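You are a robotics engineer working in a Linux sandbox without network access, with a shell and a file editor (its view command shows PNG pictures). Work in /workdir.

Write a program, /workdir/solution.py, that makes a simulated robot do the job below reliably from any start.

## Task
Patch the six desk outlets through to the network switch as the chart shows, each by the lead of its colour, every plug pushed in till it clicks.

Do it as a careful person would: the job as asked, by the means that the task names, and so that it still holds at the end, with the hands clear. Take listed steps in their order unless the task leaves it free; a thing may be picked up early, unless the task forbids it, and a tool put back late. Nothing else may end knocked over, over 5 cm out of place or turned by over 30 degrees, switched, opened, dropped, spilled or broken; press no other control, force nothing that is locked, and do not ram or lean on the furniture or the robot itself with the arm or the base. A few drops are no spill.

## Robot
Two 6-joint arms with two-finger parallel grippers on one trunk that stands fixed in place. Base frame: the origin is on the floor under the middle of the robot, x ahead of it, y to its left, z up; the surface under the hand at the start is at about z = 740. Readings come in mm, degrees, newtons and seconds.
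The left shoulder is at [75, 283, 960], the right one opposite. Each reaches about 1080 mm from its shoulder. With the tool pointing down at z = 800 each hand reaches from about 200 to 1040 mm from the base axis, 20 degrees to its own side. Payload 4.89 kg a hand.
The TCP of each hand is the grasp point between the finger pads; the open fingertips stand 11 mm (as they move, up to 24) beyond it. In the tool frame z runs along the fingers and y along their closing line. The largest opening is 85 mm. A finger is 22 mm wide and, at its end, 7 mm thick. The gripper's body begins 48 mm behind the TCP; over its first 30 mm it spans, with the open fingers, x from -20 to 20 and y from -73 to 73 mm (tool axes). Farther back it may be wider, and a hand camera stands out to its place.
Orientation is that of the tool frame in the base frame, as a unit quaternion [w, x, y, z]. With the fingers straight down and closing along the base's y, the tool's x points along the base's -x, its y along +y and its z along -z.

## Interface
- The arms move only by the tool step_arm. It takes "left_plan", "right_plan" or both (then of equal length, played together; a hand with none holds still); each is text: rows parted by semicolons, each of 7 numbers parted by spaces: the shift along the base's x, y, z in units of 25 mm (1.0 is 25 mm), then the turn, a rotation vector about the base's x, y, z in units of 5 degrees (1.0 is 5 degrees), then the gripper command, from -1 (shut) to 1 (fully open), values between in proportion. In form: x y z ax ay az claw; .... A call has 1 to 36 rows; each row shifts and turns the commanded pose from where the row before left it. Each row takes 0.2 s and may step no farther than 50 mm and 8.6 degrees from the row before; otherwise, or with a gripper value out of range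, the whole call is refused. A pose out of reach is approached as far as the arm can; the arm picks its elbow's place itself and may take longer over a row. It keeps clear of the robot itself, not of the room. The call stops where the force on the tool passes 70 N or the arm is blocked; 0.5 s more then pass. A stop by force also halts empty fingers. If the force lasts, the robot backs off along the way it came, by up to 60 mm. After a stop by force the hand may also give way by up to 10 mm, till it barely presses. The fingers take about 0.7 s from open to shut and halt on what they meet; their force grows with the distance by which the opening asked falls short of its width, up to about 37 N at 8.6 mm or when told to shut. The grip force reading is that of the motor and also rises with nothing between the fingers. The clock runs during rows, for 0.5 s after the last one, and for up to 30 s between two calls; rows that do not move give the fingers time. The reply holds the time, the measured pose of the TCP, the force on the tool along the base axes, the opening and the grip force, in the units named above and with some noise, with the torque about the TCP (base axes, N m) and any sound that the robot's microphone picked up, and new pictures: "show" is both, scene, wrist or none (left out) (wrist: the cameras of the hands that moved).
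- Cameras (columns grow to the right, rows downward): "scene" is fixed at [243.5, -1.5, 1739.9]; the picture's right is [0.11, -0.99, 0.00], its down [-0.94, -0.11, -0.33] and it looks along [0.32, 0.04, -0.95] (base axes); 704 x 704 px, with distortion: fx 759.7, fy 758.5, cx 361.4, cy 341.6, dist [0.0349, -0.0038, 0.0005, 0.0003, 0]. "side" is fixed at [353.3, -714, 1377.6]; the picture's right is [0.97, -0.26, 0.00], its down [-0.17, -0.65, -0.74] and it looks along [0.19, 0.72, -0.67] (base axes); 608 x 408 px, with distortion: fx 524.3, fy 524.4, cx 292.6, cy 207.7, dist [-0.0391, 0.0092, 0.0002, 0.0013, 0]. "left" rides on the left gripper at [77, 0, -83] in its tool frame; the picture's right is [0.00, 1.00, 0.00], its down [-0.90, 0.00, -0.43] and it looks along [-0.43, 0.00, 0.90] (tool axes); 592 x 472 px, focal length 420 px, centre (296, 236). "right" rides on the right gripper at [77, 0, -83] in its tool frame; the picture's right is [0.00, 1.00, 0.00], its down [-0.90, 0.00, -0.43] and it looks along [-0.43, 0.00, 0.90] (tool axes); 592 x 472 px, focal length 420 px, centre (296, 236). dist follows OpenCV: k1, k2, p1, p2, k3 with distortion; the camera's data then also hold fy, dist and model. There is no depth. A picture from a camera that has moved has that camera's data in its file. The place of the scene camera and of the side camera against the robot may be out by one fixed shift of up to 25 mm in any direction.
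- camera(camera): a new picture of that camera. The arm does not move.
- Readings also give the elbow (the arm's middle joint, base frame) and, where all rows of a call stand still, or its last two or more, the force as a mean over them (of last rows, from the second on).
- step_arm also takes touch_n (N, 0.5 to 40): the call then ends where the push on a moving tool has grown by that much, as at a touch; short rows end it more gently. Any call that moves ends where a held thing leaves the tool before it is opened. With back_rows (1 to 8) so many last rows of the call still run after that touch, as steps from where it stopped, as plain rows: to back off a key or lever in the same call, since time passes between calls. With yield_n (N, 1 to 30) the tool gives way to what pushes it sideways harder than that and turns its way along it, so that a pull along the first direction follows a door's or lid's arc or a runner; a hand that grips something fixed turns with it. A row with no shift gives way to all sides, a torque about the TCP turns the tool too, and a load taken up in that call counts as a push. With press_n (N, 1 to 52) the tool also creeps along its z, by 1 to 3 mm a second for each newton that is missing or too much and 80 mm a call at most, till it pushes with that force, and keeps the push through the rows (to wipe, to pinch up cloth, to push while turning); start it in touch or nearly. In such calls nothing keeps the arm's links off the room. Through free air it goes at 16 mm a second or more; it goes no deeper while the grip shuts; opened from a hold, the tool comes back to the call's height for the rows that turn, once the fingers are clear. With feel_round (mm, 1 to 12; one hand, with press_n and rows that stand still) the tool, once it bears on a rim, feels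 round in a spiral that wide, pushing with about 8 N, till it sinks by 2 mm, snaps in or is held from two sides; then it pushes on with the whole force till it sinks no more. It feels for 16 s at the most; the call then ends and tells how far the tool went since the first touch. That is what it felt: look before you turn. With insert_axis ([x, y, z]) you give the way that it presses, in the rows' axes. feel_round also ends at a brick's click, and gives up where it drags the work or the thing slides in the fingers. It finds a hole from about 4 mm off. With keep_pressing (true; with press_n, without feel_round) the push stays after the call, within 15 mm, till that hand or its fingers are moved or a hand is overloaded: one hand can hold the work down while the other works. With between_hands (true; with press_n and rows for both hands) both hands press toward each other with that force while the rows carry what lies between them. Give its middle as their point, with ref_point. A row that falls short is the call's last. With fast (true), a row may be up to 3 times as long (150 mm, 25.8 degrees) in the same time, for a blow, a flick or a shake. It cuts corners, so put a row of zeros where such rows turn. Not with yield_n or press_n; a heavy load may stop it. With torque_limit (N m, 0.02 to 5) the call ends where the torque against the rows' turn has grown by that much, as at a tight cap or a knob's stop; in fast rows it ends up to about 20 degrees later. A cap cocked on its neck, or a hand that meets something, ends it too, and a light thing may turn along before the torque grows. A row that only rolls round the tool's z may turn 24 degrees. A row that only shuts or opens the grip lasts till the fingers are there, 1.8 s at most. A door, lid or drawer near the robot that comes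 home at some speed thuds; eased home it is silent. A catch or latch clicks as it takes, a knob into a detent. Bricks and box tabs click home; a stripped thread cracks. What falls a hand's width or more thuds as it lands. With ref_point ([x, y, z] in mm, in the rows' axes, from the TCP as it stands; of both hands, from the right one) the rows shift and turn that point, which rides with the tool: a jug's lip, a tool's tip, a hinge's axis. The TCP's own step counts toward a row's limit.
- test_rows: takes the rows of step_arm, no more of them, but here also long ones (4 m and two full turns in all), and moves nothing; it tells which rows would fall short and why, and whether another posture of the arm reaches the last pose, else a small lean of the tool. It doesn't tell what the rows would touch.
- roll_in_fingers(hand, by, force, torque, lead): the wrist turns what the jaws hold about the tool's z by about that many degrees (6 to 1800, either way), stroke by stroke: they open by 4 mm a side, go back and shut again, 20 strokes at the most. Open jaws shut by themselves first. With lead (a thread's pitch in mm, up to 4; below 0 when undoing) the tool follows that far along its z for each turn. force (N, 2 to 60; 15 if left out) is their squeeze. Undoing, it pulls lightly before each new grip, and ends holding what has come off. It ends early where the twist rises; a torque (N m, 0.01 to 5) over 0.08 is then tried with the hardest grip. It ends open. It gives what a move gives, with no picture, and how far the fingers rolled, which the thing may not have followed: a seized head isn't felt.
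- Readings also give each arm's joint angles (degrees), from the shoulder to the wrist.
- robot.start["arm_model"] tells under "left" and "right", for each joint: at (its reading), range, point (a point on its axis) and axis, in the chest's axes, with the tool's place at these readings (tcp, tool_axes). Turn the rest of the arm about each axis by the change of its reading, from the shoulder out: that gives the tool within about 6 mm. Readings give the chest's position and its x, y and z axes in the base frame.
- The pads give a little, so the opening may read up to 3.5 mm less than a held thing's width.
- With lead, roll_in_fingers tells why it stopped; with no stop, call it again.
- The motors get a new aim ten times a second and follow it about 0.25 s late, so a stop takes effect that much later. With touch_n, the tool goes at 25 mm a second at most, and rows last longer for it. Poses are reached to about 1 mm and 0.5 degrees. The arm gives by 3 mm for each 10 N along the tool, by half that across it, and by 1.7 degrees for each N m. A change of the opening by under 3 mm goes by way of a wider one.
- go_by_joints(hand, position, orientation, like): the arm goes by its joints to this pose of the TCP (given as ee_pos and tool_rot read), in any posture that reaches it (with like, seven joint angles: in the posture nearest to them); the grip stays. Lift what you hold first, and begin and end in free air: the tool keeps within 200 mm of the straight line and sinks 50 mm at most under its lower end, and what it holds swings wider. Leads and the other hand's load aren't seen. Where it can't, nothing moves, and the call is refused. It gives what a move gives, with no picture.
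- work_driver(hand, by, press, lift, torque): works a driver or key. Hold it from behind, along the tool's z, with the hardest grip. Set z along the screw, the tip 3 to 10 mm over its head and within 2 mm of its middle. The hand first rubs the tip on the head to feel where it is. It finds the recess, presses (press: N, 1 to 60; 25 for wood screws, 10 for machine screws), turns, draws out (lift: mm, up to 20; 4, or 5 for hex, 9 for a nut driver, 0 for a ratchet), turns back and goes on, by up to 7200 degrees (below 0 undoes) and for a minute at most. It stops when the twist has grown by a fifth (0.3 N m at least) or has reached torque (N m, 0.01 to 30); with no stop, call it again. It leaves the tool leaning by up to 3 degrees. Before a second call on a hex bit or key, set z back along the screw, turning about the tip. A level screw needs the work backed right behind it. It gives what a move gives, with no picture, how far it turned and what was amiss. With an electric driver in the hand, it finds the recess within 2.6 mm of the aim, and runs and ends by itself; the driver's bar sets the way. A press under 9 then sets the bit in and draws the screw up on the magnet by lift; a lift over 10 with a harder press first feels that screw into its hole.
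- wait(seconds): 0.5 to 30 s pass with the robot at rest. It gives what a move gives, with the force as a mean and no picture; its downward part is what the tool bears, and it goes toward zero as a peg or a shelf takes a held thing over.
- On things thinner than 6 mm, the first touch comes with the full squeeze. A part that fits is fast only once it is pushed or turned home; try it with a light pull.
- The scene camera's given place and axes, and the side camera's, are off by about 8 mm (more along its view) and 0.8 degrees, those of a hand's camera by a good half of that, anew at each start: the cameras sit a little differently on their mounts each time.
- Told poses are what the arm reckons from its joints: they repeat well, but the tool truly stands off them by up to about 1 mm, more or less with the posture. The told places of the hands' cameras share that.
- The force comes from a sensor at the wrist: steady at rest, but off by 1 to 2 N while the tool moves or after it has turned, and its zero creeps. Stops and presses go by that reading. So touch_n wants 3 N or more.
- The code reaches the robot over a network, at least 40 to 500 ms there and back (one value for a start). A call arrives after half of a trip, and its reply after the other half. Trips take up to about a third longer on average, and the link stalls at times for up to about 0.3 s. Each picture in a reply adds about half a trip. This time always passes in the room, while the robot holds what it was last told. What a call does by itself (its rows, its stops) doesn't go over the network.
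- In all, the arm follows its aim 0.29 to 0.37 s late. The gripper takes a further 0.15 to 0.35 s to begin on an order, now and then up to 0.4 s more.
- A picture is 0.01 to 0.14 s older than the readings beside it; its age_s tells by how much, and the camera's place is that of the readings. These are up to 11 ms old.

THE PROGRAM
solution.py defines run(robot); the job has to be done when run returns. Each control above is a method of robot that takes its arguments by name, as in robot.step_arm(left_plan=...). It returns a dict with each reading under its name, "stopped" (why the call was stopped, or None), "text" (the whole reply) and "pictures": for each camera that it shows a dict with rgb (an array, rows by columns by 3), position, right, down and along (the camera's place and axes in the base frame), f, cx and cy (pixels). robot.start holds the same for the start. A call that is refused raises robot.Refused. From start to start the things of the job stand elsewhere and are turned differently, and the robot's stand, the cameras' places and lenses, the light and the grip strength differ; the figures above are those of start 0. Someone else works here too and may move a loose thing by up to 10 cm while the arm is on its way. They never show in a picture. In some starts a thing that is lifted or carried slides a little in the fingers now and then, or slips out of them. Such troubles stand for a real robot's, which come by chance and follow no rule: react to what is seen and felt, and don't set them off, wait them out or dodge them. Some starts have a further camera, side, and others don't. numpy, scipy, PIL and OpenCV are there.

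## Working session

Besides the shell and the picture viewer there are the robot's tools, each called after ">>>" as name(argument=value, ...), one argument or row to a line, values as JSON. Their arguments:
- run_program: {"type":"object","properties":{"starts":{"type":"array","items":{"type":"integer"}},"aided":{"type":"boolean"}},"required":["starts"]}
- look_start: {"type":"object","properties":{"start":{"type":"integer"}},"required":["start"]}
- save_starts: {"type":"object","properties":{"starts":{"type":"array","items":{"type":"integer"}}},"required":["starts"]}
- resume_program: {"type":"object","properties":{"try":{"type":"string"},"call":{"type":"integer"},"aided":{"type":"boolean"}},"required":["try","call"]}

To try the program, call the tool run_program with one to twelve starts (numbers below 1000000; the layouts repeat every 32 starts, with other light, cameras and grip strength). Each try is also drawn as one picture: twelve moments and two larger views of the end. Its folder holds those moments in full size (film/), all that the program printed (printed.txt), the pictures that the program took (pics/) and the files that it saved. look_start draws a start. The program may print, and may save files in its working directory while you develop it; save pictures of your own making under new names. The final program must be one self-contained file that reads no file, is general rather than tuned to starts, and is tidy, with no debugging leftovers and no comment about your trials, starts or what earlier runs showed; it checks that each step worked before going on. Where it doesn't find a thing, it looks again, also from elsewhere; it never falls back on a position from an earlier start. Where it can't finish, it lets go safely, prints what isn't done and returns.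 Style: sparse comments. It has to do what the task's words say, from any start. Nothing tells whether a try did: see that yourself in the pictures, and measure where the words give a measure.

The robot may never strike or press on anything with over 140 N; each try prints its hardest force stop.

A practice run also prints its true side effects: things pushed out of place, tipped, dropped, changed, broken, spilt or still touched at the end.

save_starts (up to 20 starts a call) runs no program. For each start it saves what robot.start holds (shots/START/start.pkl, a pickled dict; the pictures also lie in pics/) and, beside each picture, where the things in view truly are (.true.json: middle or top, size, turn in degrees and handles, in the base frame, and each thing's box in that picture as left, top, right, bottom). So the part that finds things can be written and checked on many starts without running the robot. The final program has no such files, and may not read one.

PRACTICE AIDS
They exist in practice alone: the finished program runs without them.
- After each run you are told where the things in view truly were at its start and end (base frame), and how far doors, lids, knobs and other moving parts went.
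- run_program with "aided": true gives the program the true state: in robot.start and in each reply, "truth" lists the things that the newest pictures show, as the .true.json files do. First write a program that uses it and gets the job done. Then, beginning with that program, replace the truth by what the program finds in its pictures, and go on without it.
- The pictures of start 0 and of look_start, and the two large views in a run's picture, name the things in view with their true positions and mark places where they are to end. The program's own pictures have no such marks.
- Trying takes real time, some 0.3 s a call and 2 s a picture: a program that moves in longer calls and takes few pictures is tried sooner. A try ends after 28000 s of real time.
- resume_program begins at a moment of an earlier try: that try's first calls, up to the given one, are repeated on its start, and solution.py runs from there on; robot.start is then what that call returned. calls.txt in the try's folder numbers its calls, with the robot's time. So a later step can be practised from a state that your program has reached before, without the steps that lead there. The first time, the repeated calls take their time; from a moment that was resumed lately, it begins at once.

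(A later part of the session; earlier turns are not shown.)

View /workdir/tmp/a.png

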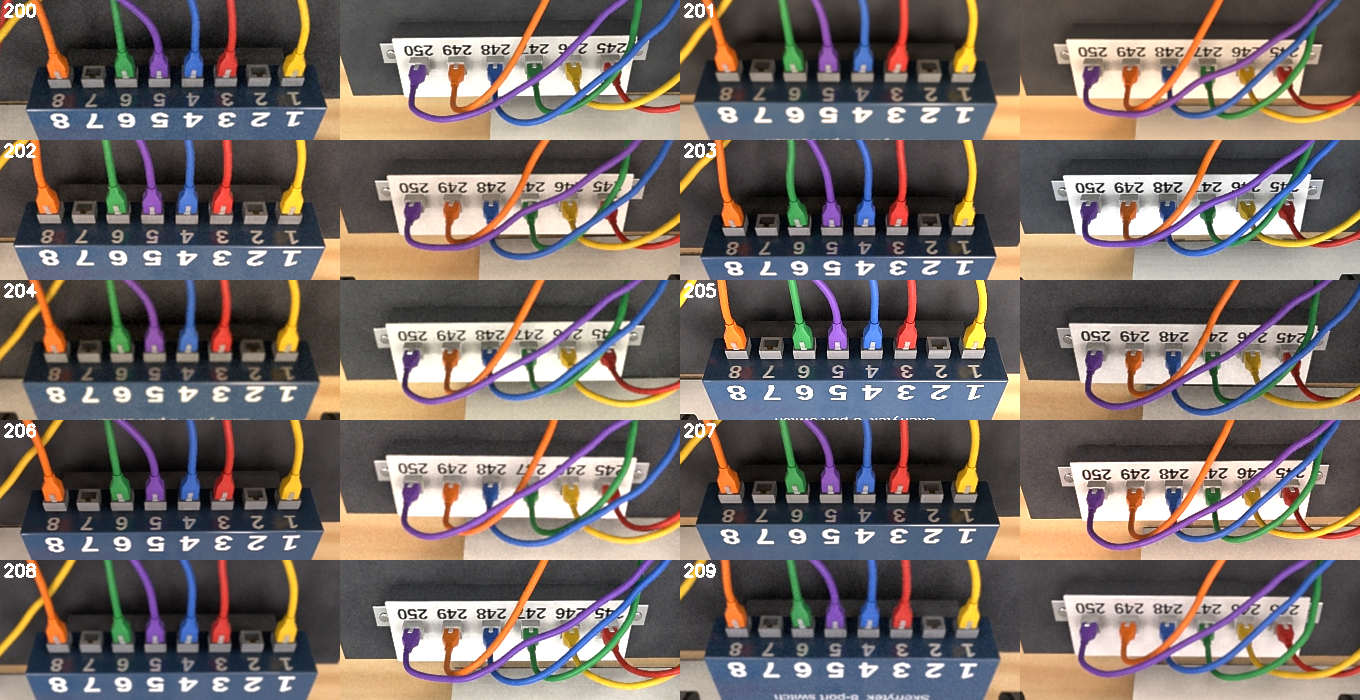

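```bash
cd /workdir && cmp solution.py tmp/final_042.py && echo same && wc solution.py && grep -n "#" solution.py | head && grep -nE "open\(|pickle|truth|imwrite|\.save\(" solution.py | head; cat tmp/endm.py; ls
```

```text
same
 1315  8289 65701 solution.py
172:# Middle and half width of each lead colour's hue, and its least saturation.
806:# Distance, yaw and forward lean of the looks at each fixture.
import sys,glob,cv2,numpy as np
tiles=[]
for d in sorted(glob.glob(f'runs/{sys.argv[1]}_start*')):
    row=[]
    for h in ('left','right'):
        f=sorted(glob.glob(f'{d}/pics/*_{h}.png'),key=lambda s:int(s.split('/')[-1].split('_')[0]))[-3]
        im=cv2.imread(f)[165:305,125:465]; im=cv2.rotate(im,cv2.ROTATE_180) if False else im
        row.append(im)
    t=np.hstack(row); t=np.clip(t*(110/np.mean(t)),0,255).astype(np.uint8)
    cv2.putText(t,d.split('start')[1],(3,16),0,0.55,(255,255,255),2); tiles.append(t)
if len(tiles)%2: tiles.append(0*tiles[0])
cv2.imwrite('tmp/a.png',np.vstack([np.hstack(tiles[i:i+2]) for i in range(0,len(tiles),2)]))
build.sh
dev.py
ed.py
exp_020.py
final.py
kin0.py
lib0.py
mkexp.py
mont.py
pics
runs
seq.py
shots
show.py
solution.py
src
start0
tl.sh
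tmp
```

>>> run_program(
  starts=[210,211,212,213,214,215,216,217,218,219,220],
)

```text
start 210: the program ran to its end; ended at 642 s after 325 calls; force stops 0; side effects: none; picture: runs/043_start210/film.png
truly, at the start (base frame, mm): patch lead middle [631.0, 12.0, 743.0]; patch plug middle [631.0, 277.0, 745.0], turned -180.0 degrees; patch plug middle [631.0, -253.0, 745.0], turned 0.0 degrees; patch lead middle [485.0, -7.0, 743.0]; patch plug middle [444.0, 255.0, 745.0], turned -171.0 degrees; patch plug middle [527.0, -269.0, 745.0], turned 9.0 degrees; patch lead middle [697.0, -19.0, 743.0]; patch plug middle [698.0, 246.0, 745.0], turned 180.0 degrees; patch plug middle [697.0, -284.0, 745.0], turned 0.0 degrees; patch lead middle [600.0, 68.0, 743.0]; patch plug middle [601.0, 333.0, 745.0], turned 180.0 degrees; patch plug middle [600.0, -197.0, 745.0], turned 0.0 degrees; patch lead middle [651.0, 74.0, 743.0]; patch plug middle [642.0, 339.0, 745.0], turned -178.0 degrees; patch plug middle [658.0, -190.0, 745.0], turned 2.0 degrees; patch lead middle [547.0, 56.0, 743.0]
truly, at the end (base frame, mm): patch lead middle [683.0, 91.0, 789.0]; patch plug middle [783.0, -47.0, 787.0], turned -89.0 degrees; patch plug middle [747.0, 215.0, 787.0], turned 87.0 degrees; patch lead middle [714.0, 98.0, 796.0]; patch plug middle [747.0, 266.0, 787.0], turned 90.0 degrees; patch plug middle [783.0, -82.0, 787.0], turned -90.0 degrees; patch lead middle [684.0, 11.0, 789.0]; patch plug middle [783.0, -117.0, 787.0], turned -90.0 degrees; patch plug middle [747.0, 135.0, 787.0], turned 94.0 degrees; patch lead middle [697.0, 21.0, 800.0]; patch plug middle [747.0, 189.0, 787.0], turned 86.0 degrees; patch plug middle [783.0,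 -153.0, 787.0], turned -90.0 degrees; patch lead middle [684.0, -51.0, 791.0]; patch plug middle [747.0, 84.0, 787.0], turned 90.0 degrees; patch plug middle [783.0, -187.0, 787.0], turned -90.0 degrees; patch lead middle [714.0, -32.0, 813.0]
All six leads are patched, and every plug has clicked in.

start 211: the program ran to its end; ended at 882 s after 431 calls; force stops 0; side effects: none; picture: runs/043_start211/film.png
truly, at the start (base frame, mm): patch lead middle [594.0, -40.0, 743.0]; patch plug middle [618.0, 225.0, 745.0], turned 176.0 degrees; patch plug middle [561.0, -303.0, 745.0], turned -7.0 degrees; patch lead middle [545.0, 94.0, 743.0]; patch plug middle [544.0, 359.0, 745.0], turned -180.0 degrees; patch plug middle [547.0, -171.0, 745.0], turned 0.0 degrees; patch lead middle [685.0, -28.0, 743.0]; patch plug middle [726.0, 234.0, 745.0], turned 172.0 degrees; patch plug middle [643.0, -290.0, 745.0], turned -10.0 degrees; patch lead middle [587.0, 32.0, 745.0]; patch plug middle [581.0, 296.0, 745.0], turned 0.0 degrees; patch plug middle [596.0, -233.0, 745.0], turned -180.0 degrees; patch lead middle [726.0, 87.0, 743.0]; patch plug middle [743.0, 352.0, 745.0], turned 176.0 degrees; patch plug middle [709.0, -177.0, 745.0], turned -4.0 degrees; patch lead middle [639.0, 86.0, 743.0]
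truly, at the end (base frame, mm): patch lead middle [684.0, 95.0, 785.0]; patch plug middle [784.0, -47.0, 787.0], turned -90.0 degrees; patch plug middle [747.0, 214.0, 787.0], turned 89.0 degrees; patch lead middle [704.0, 98.0, 795.0]; patch plug middle [747.0, 266.0, 787.0], turned 90.0 degrees; patch plug middle [784.0, -82.0, 787.0], turned -90.0 degrees; patch lead middle [687.0, 15.0, 785.0]; patch plug middle [784.0, -117.0, 787.0], turned -90.0 degrees; patch plug middle [747.0, 135.0, 787.0], turned 95.0 degrees; patch lead middle [693.0, 23.0, 787.0]; patch plug middle [784.0, -152.0, 787.0], turned -89.0 degrees; patch plug middle [747.0, 189.0, 786.0], turned 85.0 degrees; patch lead middle [685.0, -43.0, 790.0]; patch plug middle [783.0, -188.0, 787.0], turned -89.0 degrees; patch plug middle [747.0, 84.0, 787.0], turned 90.0 degrees; patch lead middle [715.0, -24.0, 807.0]
The lead slipped out of the right hand.
All six leads are patched, and every plug has clicked in.

start 212: the program ran to its end; ended at 607 s after 367 calls; force stops 0; side effects: none; picture: runs/043_start212/film.png
truly, at the start (base frame, mm): patch lead middle [644.0, 74.0, 743.0]; patch plug middle [643.0, 339.0, 745.0], turned -180.0 degrees; patch plug middle [646.0, -191.0, 745.0], turned 1.0 degrees; patch lead middle [555.0, 71.0, 743.0]; patch plug middle [595.0, 333.0, 745.0], turned 171.0 degrees; patch plug middle [516.0, -191.0, 745.0], turned -9.0 degrees; patch lead middle [692.0, -25.0, 744.0]; patch plug middle [743.0, 233.0, 746.0], turned 163.0 degrees; patch plug middle [694.0, -288.0, 745.0], turned 5.0 degrees; patch lead middle [613.0, -47.0, 743.0]; patch plug middle [584.0, 216.0, 745.0], turned -174.0 degrees; patch plug middle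 [641.0, -311.0, 745.0], turned 6.0 degrees; patch lead middle [718.0, 27.0, 743.0]; patch plug middle [720.0, 292.0, 745.0], turned 179.0 degrees; patch plug middle [715.0, -238.0, 745.0], turned -1.0 degrees; patch lead middle [503.0, -18.0, 743.0]
truly, at the end (base frame, mm): patch lead middle [685.0, 86.0, 788.0]; patch plug middle [747.0, 215.0, 787.0], turned 87.0 degrees; patch plug middle [784.0, -47.0, 787.0], turned -88.0 degrees; patch lead middle [711.0, 91.0, 804.0]; patch plug middle [783.0, -82.0, 787.0], turned -90.0 degrees; patch plug middle [747.0, 266.0, 787.0], turned 91.0 degrees; patch lead middle [686.0, 9.0, 790.0]; patch plug middle [783.0, -117.0, 787.0], turned -89.0 degrees; patch plug middle [747.0, 135.0, 787.0], turned 94.0 degrees; patch lead middle [700.0, 18.0, 801.0]; patch plug middle [784.0, -152.0, 787.0], turned -89.0 degrees; patch plug middle [747.0, 189.0, 787.0], turned 86.0 degrees; patch lead middle [683.0, -43.0, 788.0]; patch plug middle [784.0, -187.0, 787.0], turned -90.0 degrees; patch plug middle [747.0, 84.0, 787.0], turned 90.0 degrees; patch lead middle [713.0, -31.0, 811.0]
All six leads are patched, and every plug has clicked in.

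start 213: the program ran to its end; ended at 666 s after 393 calls; force stops 0; side effects: none; picture: runs/043_start213/film.png
truly, at the start (base frame, mm): patch lead middle [714.0, -81.0, 745.0]; patch plug middle [686.0, 183.0, 750.0], turned -177.0 degrees; patch plug middle [748.0, -343.0, 745.0], turned 9.0 degrees; patch lead middle [510.0, -57.0, 743.0]; patch plug middle [524.0, 208.0, 745.0], turned 177.0 degrees; patch plug middle [498.0, -321.0, 745.0], turned -3.0 degrees; patch lead middle [736.0, -96.0, 743.0]; patch plug middle [761.0, 167.0, 745.0], turned 175.0 degrees; patch plug middle [712.0, -359.0, 745.0], turned -3.0 degrees; patch lead middle [648.0, -42.0, 743.0]; patch plug middle [648.0, 223.0, 745.0], turned 180.0 degrees; patch plug middle [648.0, -307.0, 745.0], turned 0.0 degrees; patch lead middle [693.0, 10.0, 744.0]; patch plug middle [672.0, 274.0, 745.0], turned -175.0 degrees; patch plug middle [726.0, -252.0, 746.0], turned 10.0 degrees; patch lead middle [568.0, -76.0, 743.0]
truly, at the end (base frame, mm): patch lead middle [739.0, 40.0, 785.0]; patch plug middle [834.0, -98.0, 787.0], turned -89.0 degrees; patch plug middle [797.0, 164.0, 787.0], turned 88.0 degrees; patch lead middle [757.0, 48.0, 794.0]; patch plug middle [797.0, 216.0, 787.0], turned 91.0 degrees; patch plug middle [834.0, -132.0, 787.0], turned -90.0 degrees; patch lead middle [730.0, -33.0, 785.0]; patch plug middle [797.0, 85.0, 787.0], turned 94.0 degrees; patch plug middle [834.0, -167.0, 787.0], turned -90.0 degrees; patch lead middle [753.0, -30.0, 800.0]; patch plug middle [834.0, -202.0, 787.0], turned -90.0 degrees; patch plug middle [797.0, 139.0, 787.0], turned 86.0 degrees; patch lead middle [735.0, -102.0, 789.0]; patch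 plug middle [797.0, 34.0, 787.0], turned 90.0 degrees; patch plug middle [833.0, -237.0, 787.0], turned -90.0 degrees; patch lead middle [764.0, -83.0, 811.0]
All six leads are patched, and every plug has clicked in.

start 214: the program ran to its end; ended at 705 s after 393 calls; force stops 0; side effects: none; picture: runs/043_start214/film.png
truly, at the start (base frame, mm): patch lead middle [726.0, -133.0, 743.0]; patch plug middle [690.0, 124.0, 745.0], turned 175.0 degrees; patch plug middle [755.0, -391.0, 745.0], turned 2.0 degrees; patch lead middle [536.0, -52.0, 744.0]; patch plug middle [541.0, 213.0, 745.0], turned -174.0 degrees; patch plug middle [552.0, -313.0, 745.0], turned 14.0 degrees; patch lead middle [795.0, -126.0, 743.0]; patch plug middle [794.0, 139.0, 745.0], turned -180.0 degrees; patch plug middle [796.0, -391.0, 745.0], turned 0.0 degrees; patch lead middle [668.0, -95.0, 743.0]; patch plug middle [652.0, 169.0, 745.0], turned -176.0 degrees; patch plug middle [684.0, -360.0, 745.0], turned 3.0 degrees; patch lead middle [711.0, -73.0, 744.0]; patch plug middle [714.0, 191.0, 745.0], turned -178.0 degrees; patch plug middle [714.0, -337.0, 745.0], turned 5.0 degrees; patch lead middle [551.0, -153.0, 743.0]
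truly, at the end (base frame, mm): patch lead middle [736.0, -6.0, 785.0]; patch plug middle [833.0, -147.0, 787.0], turned -90.0 degrees; patch plug middle [797.0, 115.0, 787.0], turned 86.0 degrees; patch lead middle [757.0, -2.0, 795.0]; patch plug middle [797.0, 166.0, 787.0], turned 90.0 degrees; patch plug middle [834.0, -182.0, 787.0], turned -89.0 degrees; patch lead middle [733.0, -89.0, 787.0]; patch plug middle [834.0, -217.0, 787.0], turned -90.0 degrees; patch plug middle [797.0, 36.0, 787.0], turned 93.0 degrees; patch lead middle [755.0, -81.0, 805.0]; patch plug middle [833.0, -252.0, 787.0], turned -89.0 degrees; patch plug middle [797.0, 89.0, 787.0], turned 87.0 degrees; patch lead middle [735.0, -151.0, 790.0]; patch plug middle [797.0, -16.0, 787.0], turned 90.0 degrees; patch plug middle [834.0, -287.0, 787.0], turned -90.0 degrees; patch lead middle [764.0, -132.0, 812.0]
The lead slipped out of the right hand.
All six leads are patched, and every plug has clicked in.

start 215: the program ran to its end; ended at 631 s after 393 calls; force stops 0; side effects: none; picture: runs/043_start215/film.png
truly, at the start (base frame, mm): patch lead middle [783.0, -138.0, 745.0]; patch plug middle [895.0, -135.0, 748.0], turned 5.0 degrees; patch plug middle [717.0, -358.0, 747.0], turned -7.0 degrees; patch lead middle [552.0, 20.0, 743.0]; patch plug middle [551.0, 285.0, 745.0], turned -180.0 degrees; patch plug middle [553.0, -245.0, 745.0], turned 0.0 degrees; patch lead middle [768.0, -3.0, 743.0]; patch plug middle [777.0, 262.0, 745.0], turned 179.0 degrees; patch plug middle [760.0, -268.0, 745.0], turned -2.0 degrees; patch lead middle [658.0, -23.0, 743.0]; patch plug middle [670.0, 242.0, 745.0], turned 177.0 degrees; patch plug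 middle [646.0, -288.0, 745.0], turned -3.0 degrees; patch lead middle [714.0, 27.0, 743.0]; patch plug middle [718.0, 292.0, 745.0], turned -179.0 degrees; patch plug middle [679.0, -234.0, 745.0], turned -14.0 degrees; patch lead middle [521.0, -98.0, 743.0]
truly, at the end (base frame, mm): patch lead middle [732.0, 41.0, 790.0]; patch plug middle [833.0, -97.0, 787.0], turned -89.0 degrees; patch plug middle [797.0, 165.0, 787.0], turned 87.0 degrees; patch lead middle [759.0, 43.0, 802.0]; patch plug middle [834.0, -132.0, 787.0], turned -90.0 degrees; patch plug middle [797.0, 216.0, 788.0], turned 90.0 degrees; patch lead middle [732.0, -38.0, 788.0]; patch plug middle [833.0, -167.0, 787.0], turned -90.0 degrees; patch plug middle [797.0, 86.0, 787.0], turned 93.0 degrees; patch lead middle [749.0, -29.0, 802.0]; patch plug middle [797.0, 139.0, 787.0], turned 87.0 degrees; patch plug middle [834.0, -202.0, 787.0], turned -89.0 degrees; patch lead middle [734.0, -101.0, 790.0]; patch plug middle [797.0, 34.0, 787.0], turned 90.0 degrees; patch plug middle [834.0, -237.0, 787.0], turned -90.0 degrees; patch lead middle [763.0, -82.0, 813.0]
All six leads are patched, and every plug has clicked in.

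start 216: the program ran to its end; ended at 590 s after 367 calls; force stops 0; side effects: none; picture: runs/043_start216/film.png
truly, at the start (base frame, mm): patch lead middle [589.0, -35.0, 745.0]; patch plug middle [561.0, 226.0, 750.0], turned -166.0 degrees; patch plug middle [582.0, -299.0, 745.0], turned -1.0 degrees; patch lead middle [456.0, 25.0, 743.0]; patch plug middle [466.0, 290.0, 745.0], turned 178.0 degrees; patch plug middle [447.0, -240.0, 745.0], turned -2.0 degrees; patch lead middle [657.0, -44.0, 743.0]; patch plug middle [660.0, 221.0, 745.0], turned -179.0 degrees; patch plug middle [645.0, -309.0, 745.0], turned -4.0 degrees; patch lead middle [529.0, 42.0, 743.0]; patch plug middle [600.0, 292.0, 745.0], turned 159.0 degrees; patch plug middle [550.0, -210.0, 745.0], turned 22.0 degrees; patch lead middle [697.0, 6.0, 743.0]; patch plug middle [715.0, 270.0, 745.0], turned 175.0 degrees; patch plug middle [694.0, -258.0, 745.0], turned 2.0 degrees; patch lead middle [624.0, -95.0, 744.0]
truly, at the end (base frame, mm): patch lead middle [631.0, 42.0, 788.0]; patch plug middle [697.0, 164.0, 787.0], turned 89.0 degrees; patch plug middle [733.0, -97.0, 787.0], turned -90.0 degrees; patch lead middle [662.0, 48.0, 795.0]; patch plug middle [697.0, 216.0, 787.0], turned 91.0 degrees; patch plug middle [733.0, -132.0, 787.0], turned -90.0 degrees; patch lead middle [630.0, -39.0, 789.0]; patch plug middle [733.0, -167.0, 787.0], turned -90.0 degrees; patch plug middle [697.0, 85.0, 787.0], turned 93.0 degrees; patch lead middle [643.0, -30.0, 798.0]; patch plug middle [697.0, 139.0, 787.0], turned 87.0 degrees; patch plug middle [733.0, -202.0, 787.0], turned -90.0 degrees; patch lead middle [631.0, -94.0, 788.0]; patch plug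 middle [733.0, -238.0, 787.0], turned -90.0 degrees; patch plug middle [697.0, 34.0, 787.0], turned 90.0 degrees; patch lead middle [658.0, -74.0, 811.0]
All six leads are patched, and every plug has clicked in.

start 217: the program ran to its end; ended at 849 s after 452 calls; force stops 0; side effects: none; picture: runs/043_start217/film.png
truly, at the start (base frame, mm): patch lead middle [680.0, -131.0, 761.0]; patch plug middle [775.0, -249.0, 780.0], turned -168.0 degrees; patch plug middle [588.0, -275.0, 747.0], turned -35.0 degrees; patch lead middle [479.0, -26.0, 743.0]; patch plug middle [457.0, 238.0, 745.0], turned -175.0 degrees; patch plug middle [501.0, -290.0, 745.0], turned 5.0 degrees; patch lead middle [744.0, -21.0, 743.0]; patch plug middle [738.0, 244.0, 745.0], turned -179.0 degrees; patch plug middle [751.0, -286.0, 745.0], turned 1.0 degrees; patch lead middle [609.0, 8.0, 743.0]; patch plug middle [603.0, 273.0, 745.0], turned -176.0 degrees; patch plug middle [609.0, -257.0, 745.0], turned 0.0 degrees; patch lead middle [685.0, 6.0, 743.0]; patch plug middle [671.0, 271.0, 745.0], turned -177.0 degrees; patch plug middle [697.0, -258.0, 745.0], turned 3.0 degrees; patch lead middle [536.0, 30.0, 743.0]
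truly, at the end (base frame, mm): patch lead middle [683.0, 88.0, 787.0]; patch plug middle [747.0, 215.0, 787.0], turned 88.0 degrees; patch plug middle [784.0, -47.0, 787.0], turned -89.0 degrees; patch lead middle [714.0, 98.0, 795.0]; patch plug middle [747.0, 266.0, 787.0], turned 90.0 degrees; patch plug middle [784.0, -82.0, 787.0], turned -90.0 degrees; patch lead middle [685.0, 11.0, 788.0]; patch plug middle [784.0, -117.0, 787.0], turned -90.0 degrees; patch plug middle [747.0, 136.0, 787.0], turned 94.0 degrees; patch lead middle [699.0, 19.0, 800.0]; patch plug middle [783.0, -152.0, 787.0], turned -90.0 degrees; patch plug middle [747.0, 189.0, 787.0], turned 87.0 degrees; patch lead middle [681.0, -45.0, 791.0]; patch plug middle [784.0, -187.0, 787.0], turned -89.0 degrees; patch plug middle [747.0, 84.0, 787.0], turned 90.0 degrees; patch lead middle [713.0, -32.0, 811.0]
The lead slipped out of the right hand.
The green plug sits badly in the left hand, and is to be taken anew.
The lead slipped out of the right hand.
All six leads are patched, and every plug has clicked in.

start 218: the program ran to its end; ended at 1731 s after 742 calls; force stops 0; side effects: none; picture: runs/043_start218/film.png
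truly, at the start (base frame, mm): patch lead middle [582.0, -140.0, 743.0]; patch plug middle [622.0, 122.0, 745.0], turned 171.0 degrees; patch plug middle [539.0, -400.0, 745.0], turned -3.0 degrees; patch lead middle [520.0, -111.0, 743.0]; patch plug middle [534.0, 153.0, 745.0], turned 176.0 degrees; patch plug middle [503.0, -375.0, 745.0], turned -3.0 degrees; patch lead middle [736.0, -106.0, 744.0]; patch plug middle [719.0, 156.0, 745.0], turned -167.0 degrees; patch plug middle [727.0, -370.0, 745.0], turned -1.0 degrees; patch lead middle [614.0, -81.0, 745.0]; patch plug middle [596.0, 181.0, 746.0], turned -173.0 degrees; patch plug middle [611.0, -345.0, 745.0], turned 2.0 degrees; patch lead middle [751.0, -17.0, 747.0]; patch plug middle [758.0, 247.0, 745.0], turned -177.0 degrees; patch plug middle [760.0, -277.0, 777.0], turned 10.0 degrees; patch lead middle [560.0, -144.0, 746.0]
truly, at the end (base frame, mm): patch lead middle [690.0, -11.0, 789.0]; patch plug middle [783.0, -147.0, 787.0], turned -90.0 degrees; patch plug middle [747.0, 114.0, 787.0], turned 88.0 degrees; patch lead middle [710.0, -9.0, 802.0]; patch plug middle [784.0, -182.0, 787.0], turned -90.0 degrees; patch plug middle [747.0, 166.0, 787.0], turned 90.0 degrees; patch lead middle [474.0, -86.0, 744.0]; patch plug middle [500.0, -337.0, 746.0], turned -3.0 degrees; patch plug middle [505.0, 146.0, 748.0], turned -146.0 degrees; patch lead middle [706.0, -81.0, 799.0]; patch plug middle [784.0, -253.0, 787.0], turned -90.0 degrees; patch plug middle [747.0, 88.0, 787.0], turned 88.0 degrees; patch lead middle [693.0, -149.0, 789.0]; patch plug middle [747.0, -16.0, 788.0], turned 90.0 degrees; patch plug middle [783.0, -288.0, 787.0], turned -89.0 degrees; patch lead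 middle [710.0, -126.0, 806.0]
Not done: the green lead is not plugged into the switch.
Not done: the green lead is not plugged into its outlet.

start 219: the program ran to its end; ended at 507 s after 308 calls; force stops 0; side effects: none; picture: runs/043_start219/film.png
truly, at the start (base frame, mm): patch lead middle [581.0, -38.0, 743.0]; patch plug middle [581.0, 227.0, 745.0], turned -180.0 degrees; patch plug middle [581.0, -303.0, 745.0], turned 0.0 degrees; patch lead middle [459.0, -12.0, 744.0]; patch plug middle [480.0, 252.0, 745.0], turned 177.0 degrees; patch plug middle [452.0, -276.0, 745.0], turned 4.0 degrees; patch lead middle [651.0, -7.0, 744.0]; patch plug middle [645.0, 257.0, 745.0], turned 179.0 degrees; patch plug middle [661.0, -272.0, 745.0], turned 2.0 degrees; patch lead middle [557.0, -92.0, 743.0]; patch plug middle [559.0, 173.0, 745.0], turned 180.0 degrees; patch plug middle [556.0, -357.0, 745.0], turned 0.0 degrees; patch lead middle [655.0, 31.0, 743.0]; patch plug middle [682.0, 294.0, 745.0], turned 177.0 degrees; patch plug middle [624.0, -231.0, 745.0], turned -7.0 degrees; patch lead middle [472.0, -78.0, 743.0]
truly, at the end (base frame, mm): patch lead middle [633.0, 42.0, 783.0]; patch plug middle [697.0, 165.0, 787.0], turned 88.0 degrees; patch plug middle [734.0, -97.0, 787.0], turned -90.0 degrees; patch lead middle [654.0, 47.0, 794.0]; patch plug middle [697.0, 216.0, 787.0], turned 90.0 degrees; patch plug middle [734.0, -132.0, 787.0], turned -90.0 degrees; patch lead middle [631.0, -32.0, 785.0]; patch plug middle [697.0, 86.0, 787.0], turned 92.0 degrees; patch plug middle [734.0, -167.0, 787.0], turned -91.0 degrees; patch lead middle [654.0, -31.0, 801.0]; patch plug middle [734.0, -202.0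, 787.0], turned -90.0 degrees; patch plug middle [697.0, 139.0, 787.0], turned 89.0 degrees; patch lead middle [639.0, -101.0, 789.0]; patch plug middle [697.0, 34.0, 787.0], turned 90.0 degrees; patch plug middle [734.0, -237.0, 787.0], turned -90.0 degrees; patch lead middle [665.0, -82.0, 813.0]
All six leads are patched, and every plug has clicked in.

start 220: the program ran to its end; ended at 768 s after 424 calls; force stops 0; side effects: none; picture: runs/043_start220/film.png
truly, at the start (base frame, mm): patch lead middle [678.0, 44.0, 745.0]; patch plug middle [697.0, 306.0, 745.0], turned -174.0 degrees; patch plug middle [618.0, -212.0, 746.0], turned -22.0 degrees; patch lead middle [399.0, -81.0, 743.0]; patch plug middle [414.0, 183.0, 745.0], turned 177.0 degrees; patch plug middle [386.0, -346.0, 745.0], turned -3.0 degrees; patch lead middle [682.0, -97.0, 744.0]; patch plug middle [656.0, 167.0, 746.0], turned -174.0 degrees; patch plug middle [713.0, -360.0, 745.0], turned 6.0 degrees; patch lead middle [558.0, -65.0, 745.0]; patch plug middle [551.0, 200.0, 745.0], turned 178.0 degrees; patch plug middle [571.0, -329.0, 745.0], turned 2.0 degrees; patch lead middle [660.0, -42.0, 746.0]; patch plug middle [671.0, 217.0, 747.0], turned -171.0 degrees; patch plug middle [666.0, -301.0, 745.0], turned 8.0 degrees; patch lead middle [560.0, -29.0, 743.0]
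truly, at the end (base frame, mm): patch lead middle [636.0, 39.0, 790.0]; patch plug middle [734.0, -97.0, 787.0], turned -92.0 degrees; patch plug middle [697.0, 165.0, 788.0], turned 86.0 degrees; patch lead middle [664.0, 48.0, 797.0]; patch plug middle [697.0, 216.0, 787.0], turned 90.0 degrees; patch plug middle [734.0, -132.0, 787.0], turned -89.0 degrees; patch lead middle [632.0, -41.0, 785.0]; patch plug middle [734.0, -167.0, 787.0], turned -88.0 degrees; patch plug middle [697.0, 85.0, 787.0], turned 94.0 degrees; patch lead middle [656.0, -31.0, 805.0]; patch plug middle [734.0, -202.0, 787.0], turned -90.0 degrees; patch plug middle [697.0, 139.0, 787.0], turned 86.0 degrees; patch lead middle [633.0, -93.0, 790.0]; patch plug middle [734.0, -237.0, 787.0], turned -89.0 degrees; patch plug middle [697.0, 34.0, 788.0], turned 90.0 degrees; patch lead middle [662.0, -75.0, 810.0]
All six leads are patched, and every plug has clicked in.
```

```bash
cd /workdir && python3 tmp/endm.py 043 && ls runs/043_start218 && ls runs/043_start218/pics | wc -l && cat runs/043_start218/printed.txt && ls src && cat build.sh && cat tl.sh && wc -l src/*
```

```text
calls.txt
film
film.png
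pics
printed.txt
solution.py
522
Not done: the green lead is not plugged into the switch.
Not done: the green lead is not plugged into its outlet.
a_base.py
b_arm.py
c_view.py
d_fixtures.py
e_chart.py
f_leads.py
g_plug.py
h_grasp.py
j_job.py
z_exp.py
#!/bin/sh
cd /workdir && cat src/*.py > solution.py && python3 -c "import solution" && rm -rf __pycache__ && wc -l solution.py
#!/bin/sh
# brief trace: tl.sh RUN [extra exclusion regex]
grep -v "^---" runs/$1/trace.txt | grep -vE "^gauge|^  (${2:-fit})" | sed "s/\['left', 'right'\]//" | cut -c1-220
   81 src/a_base.py
   90 src/b_arm.py
  121 src/c_view.py
  136 src/d_fixtures.py
   71 src/e_chart.py
  113 src/f_leads.py
  129 src/g_plug.py
   67 src/h_grasp.py
  539 src/j_job.py
   68 src/z_exp.py
 1415 total
```

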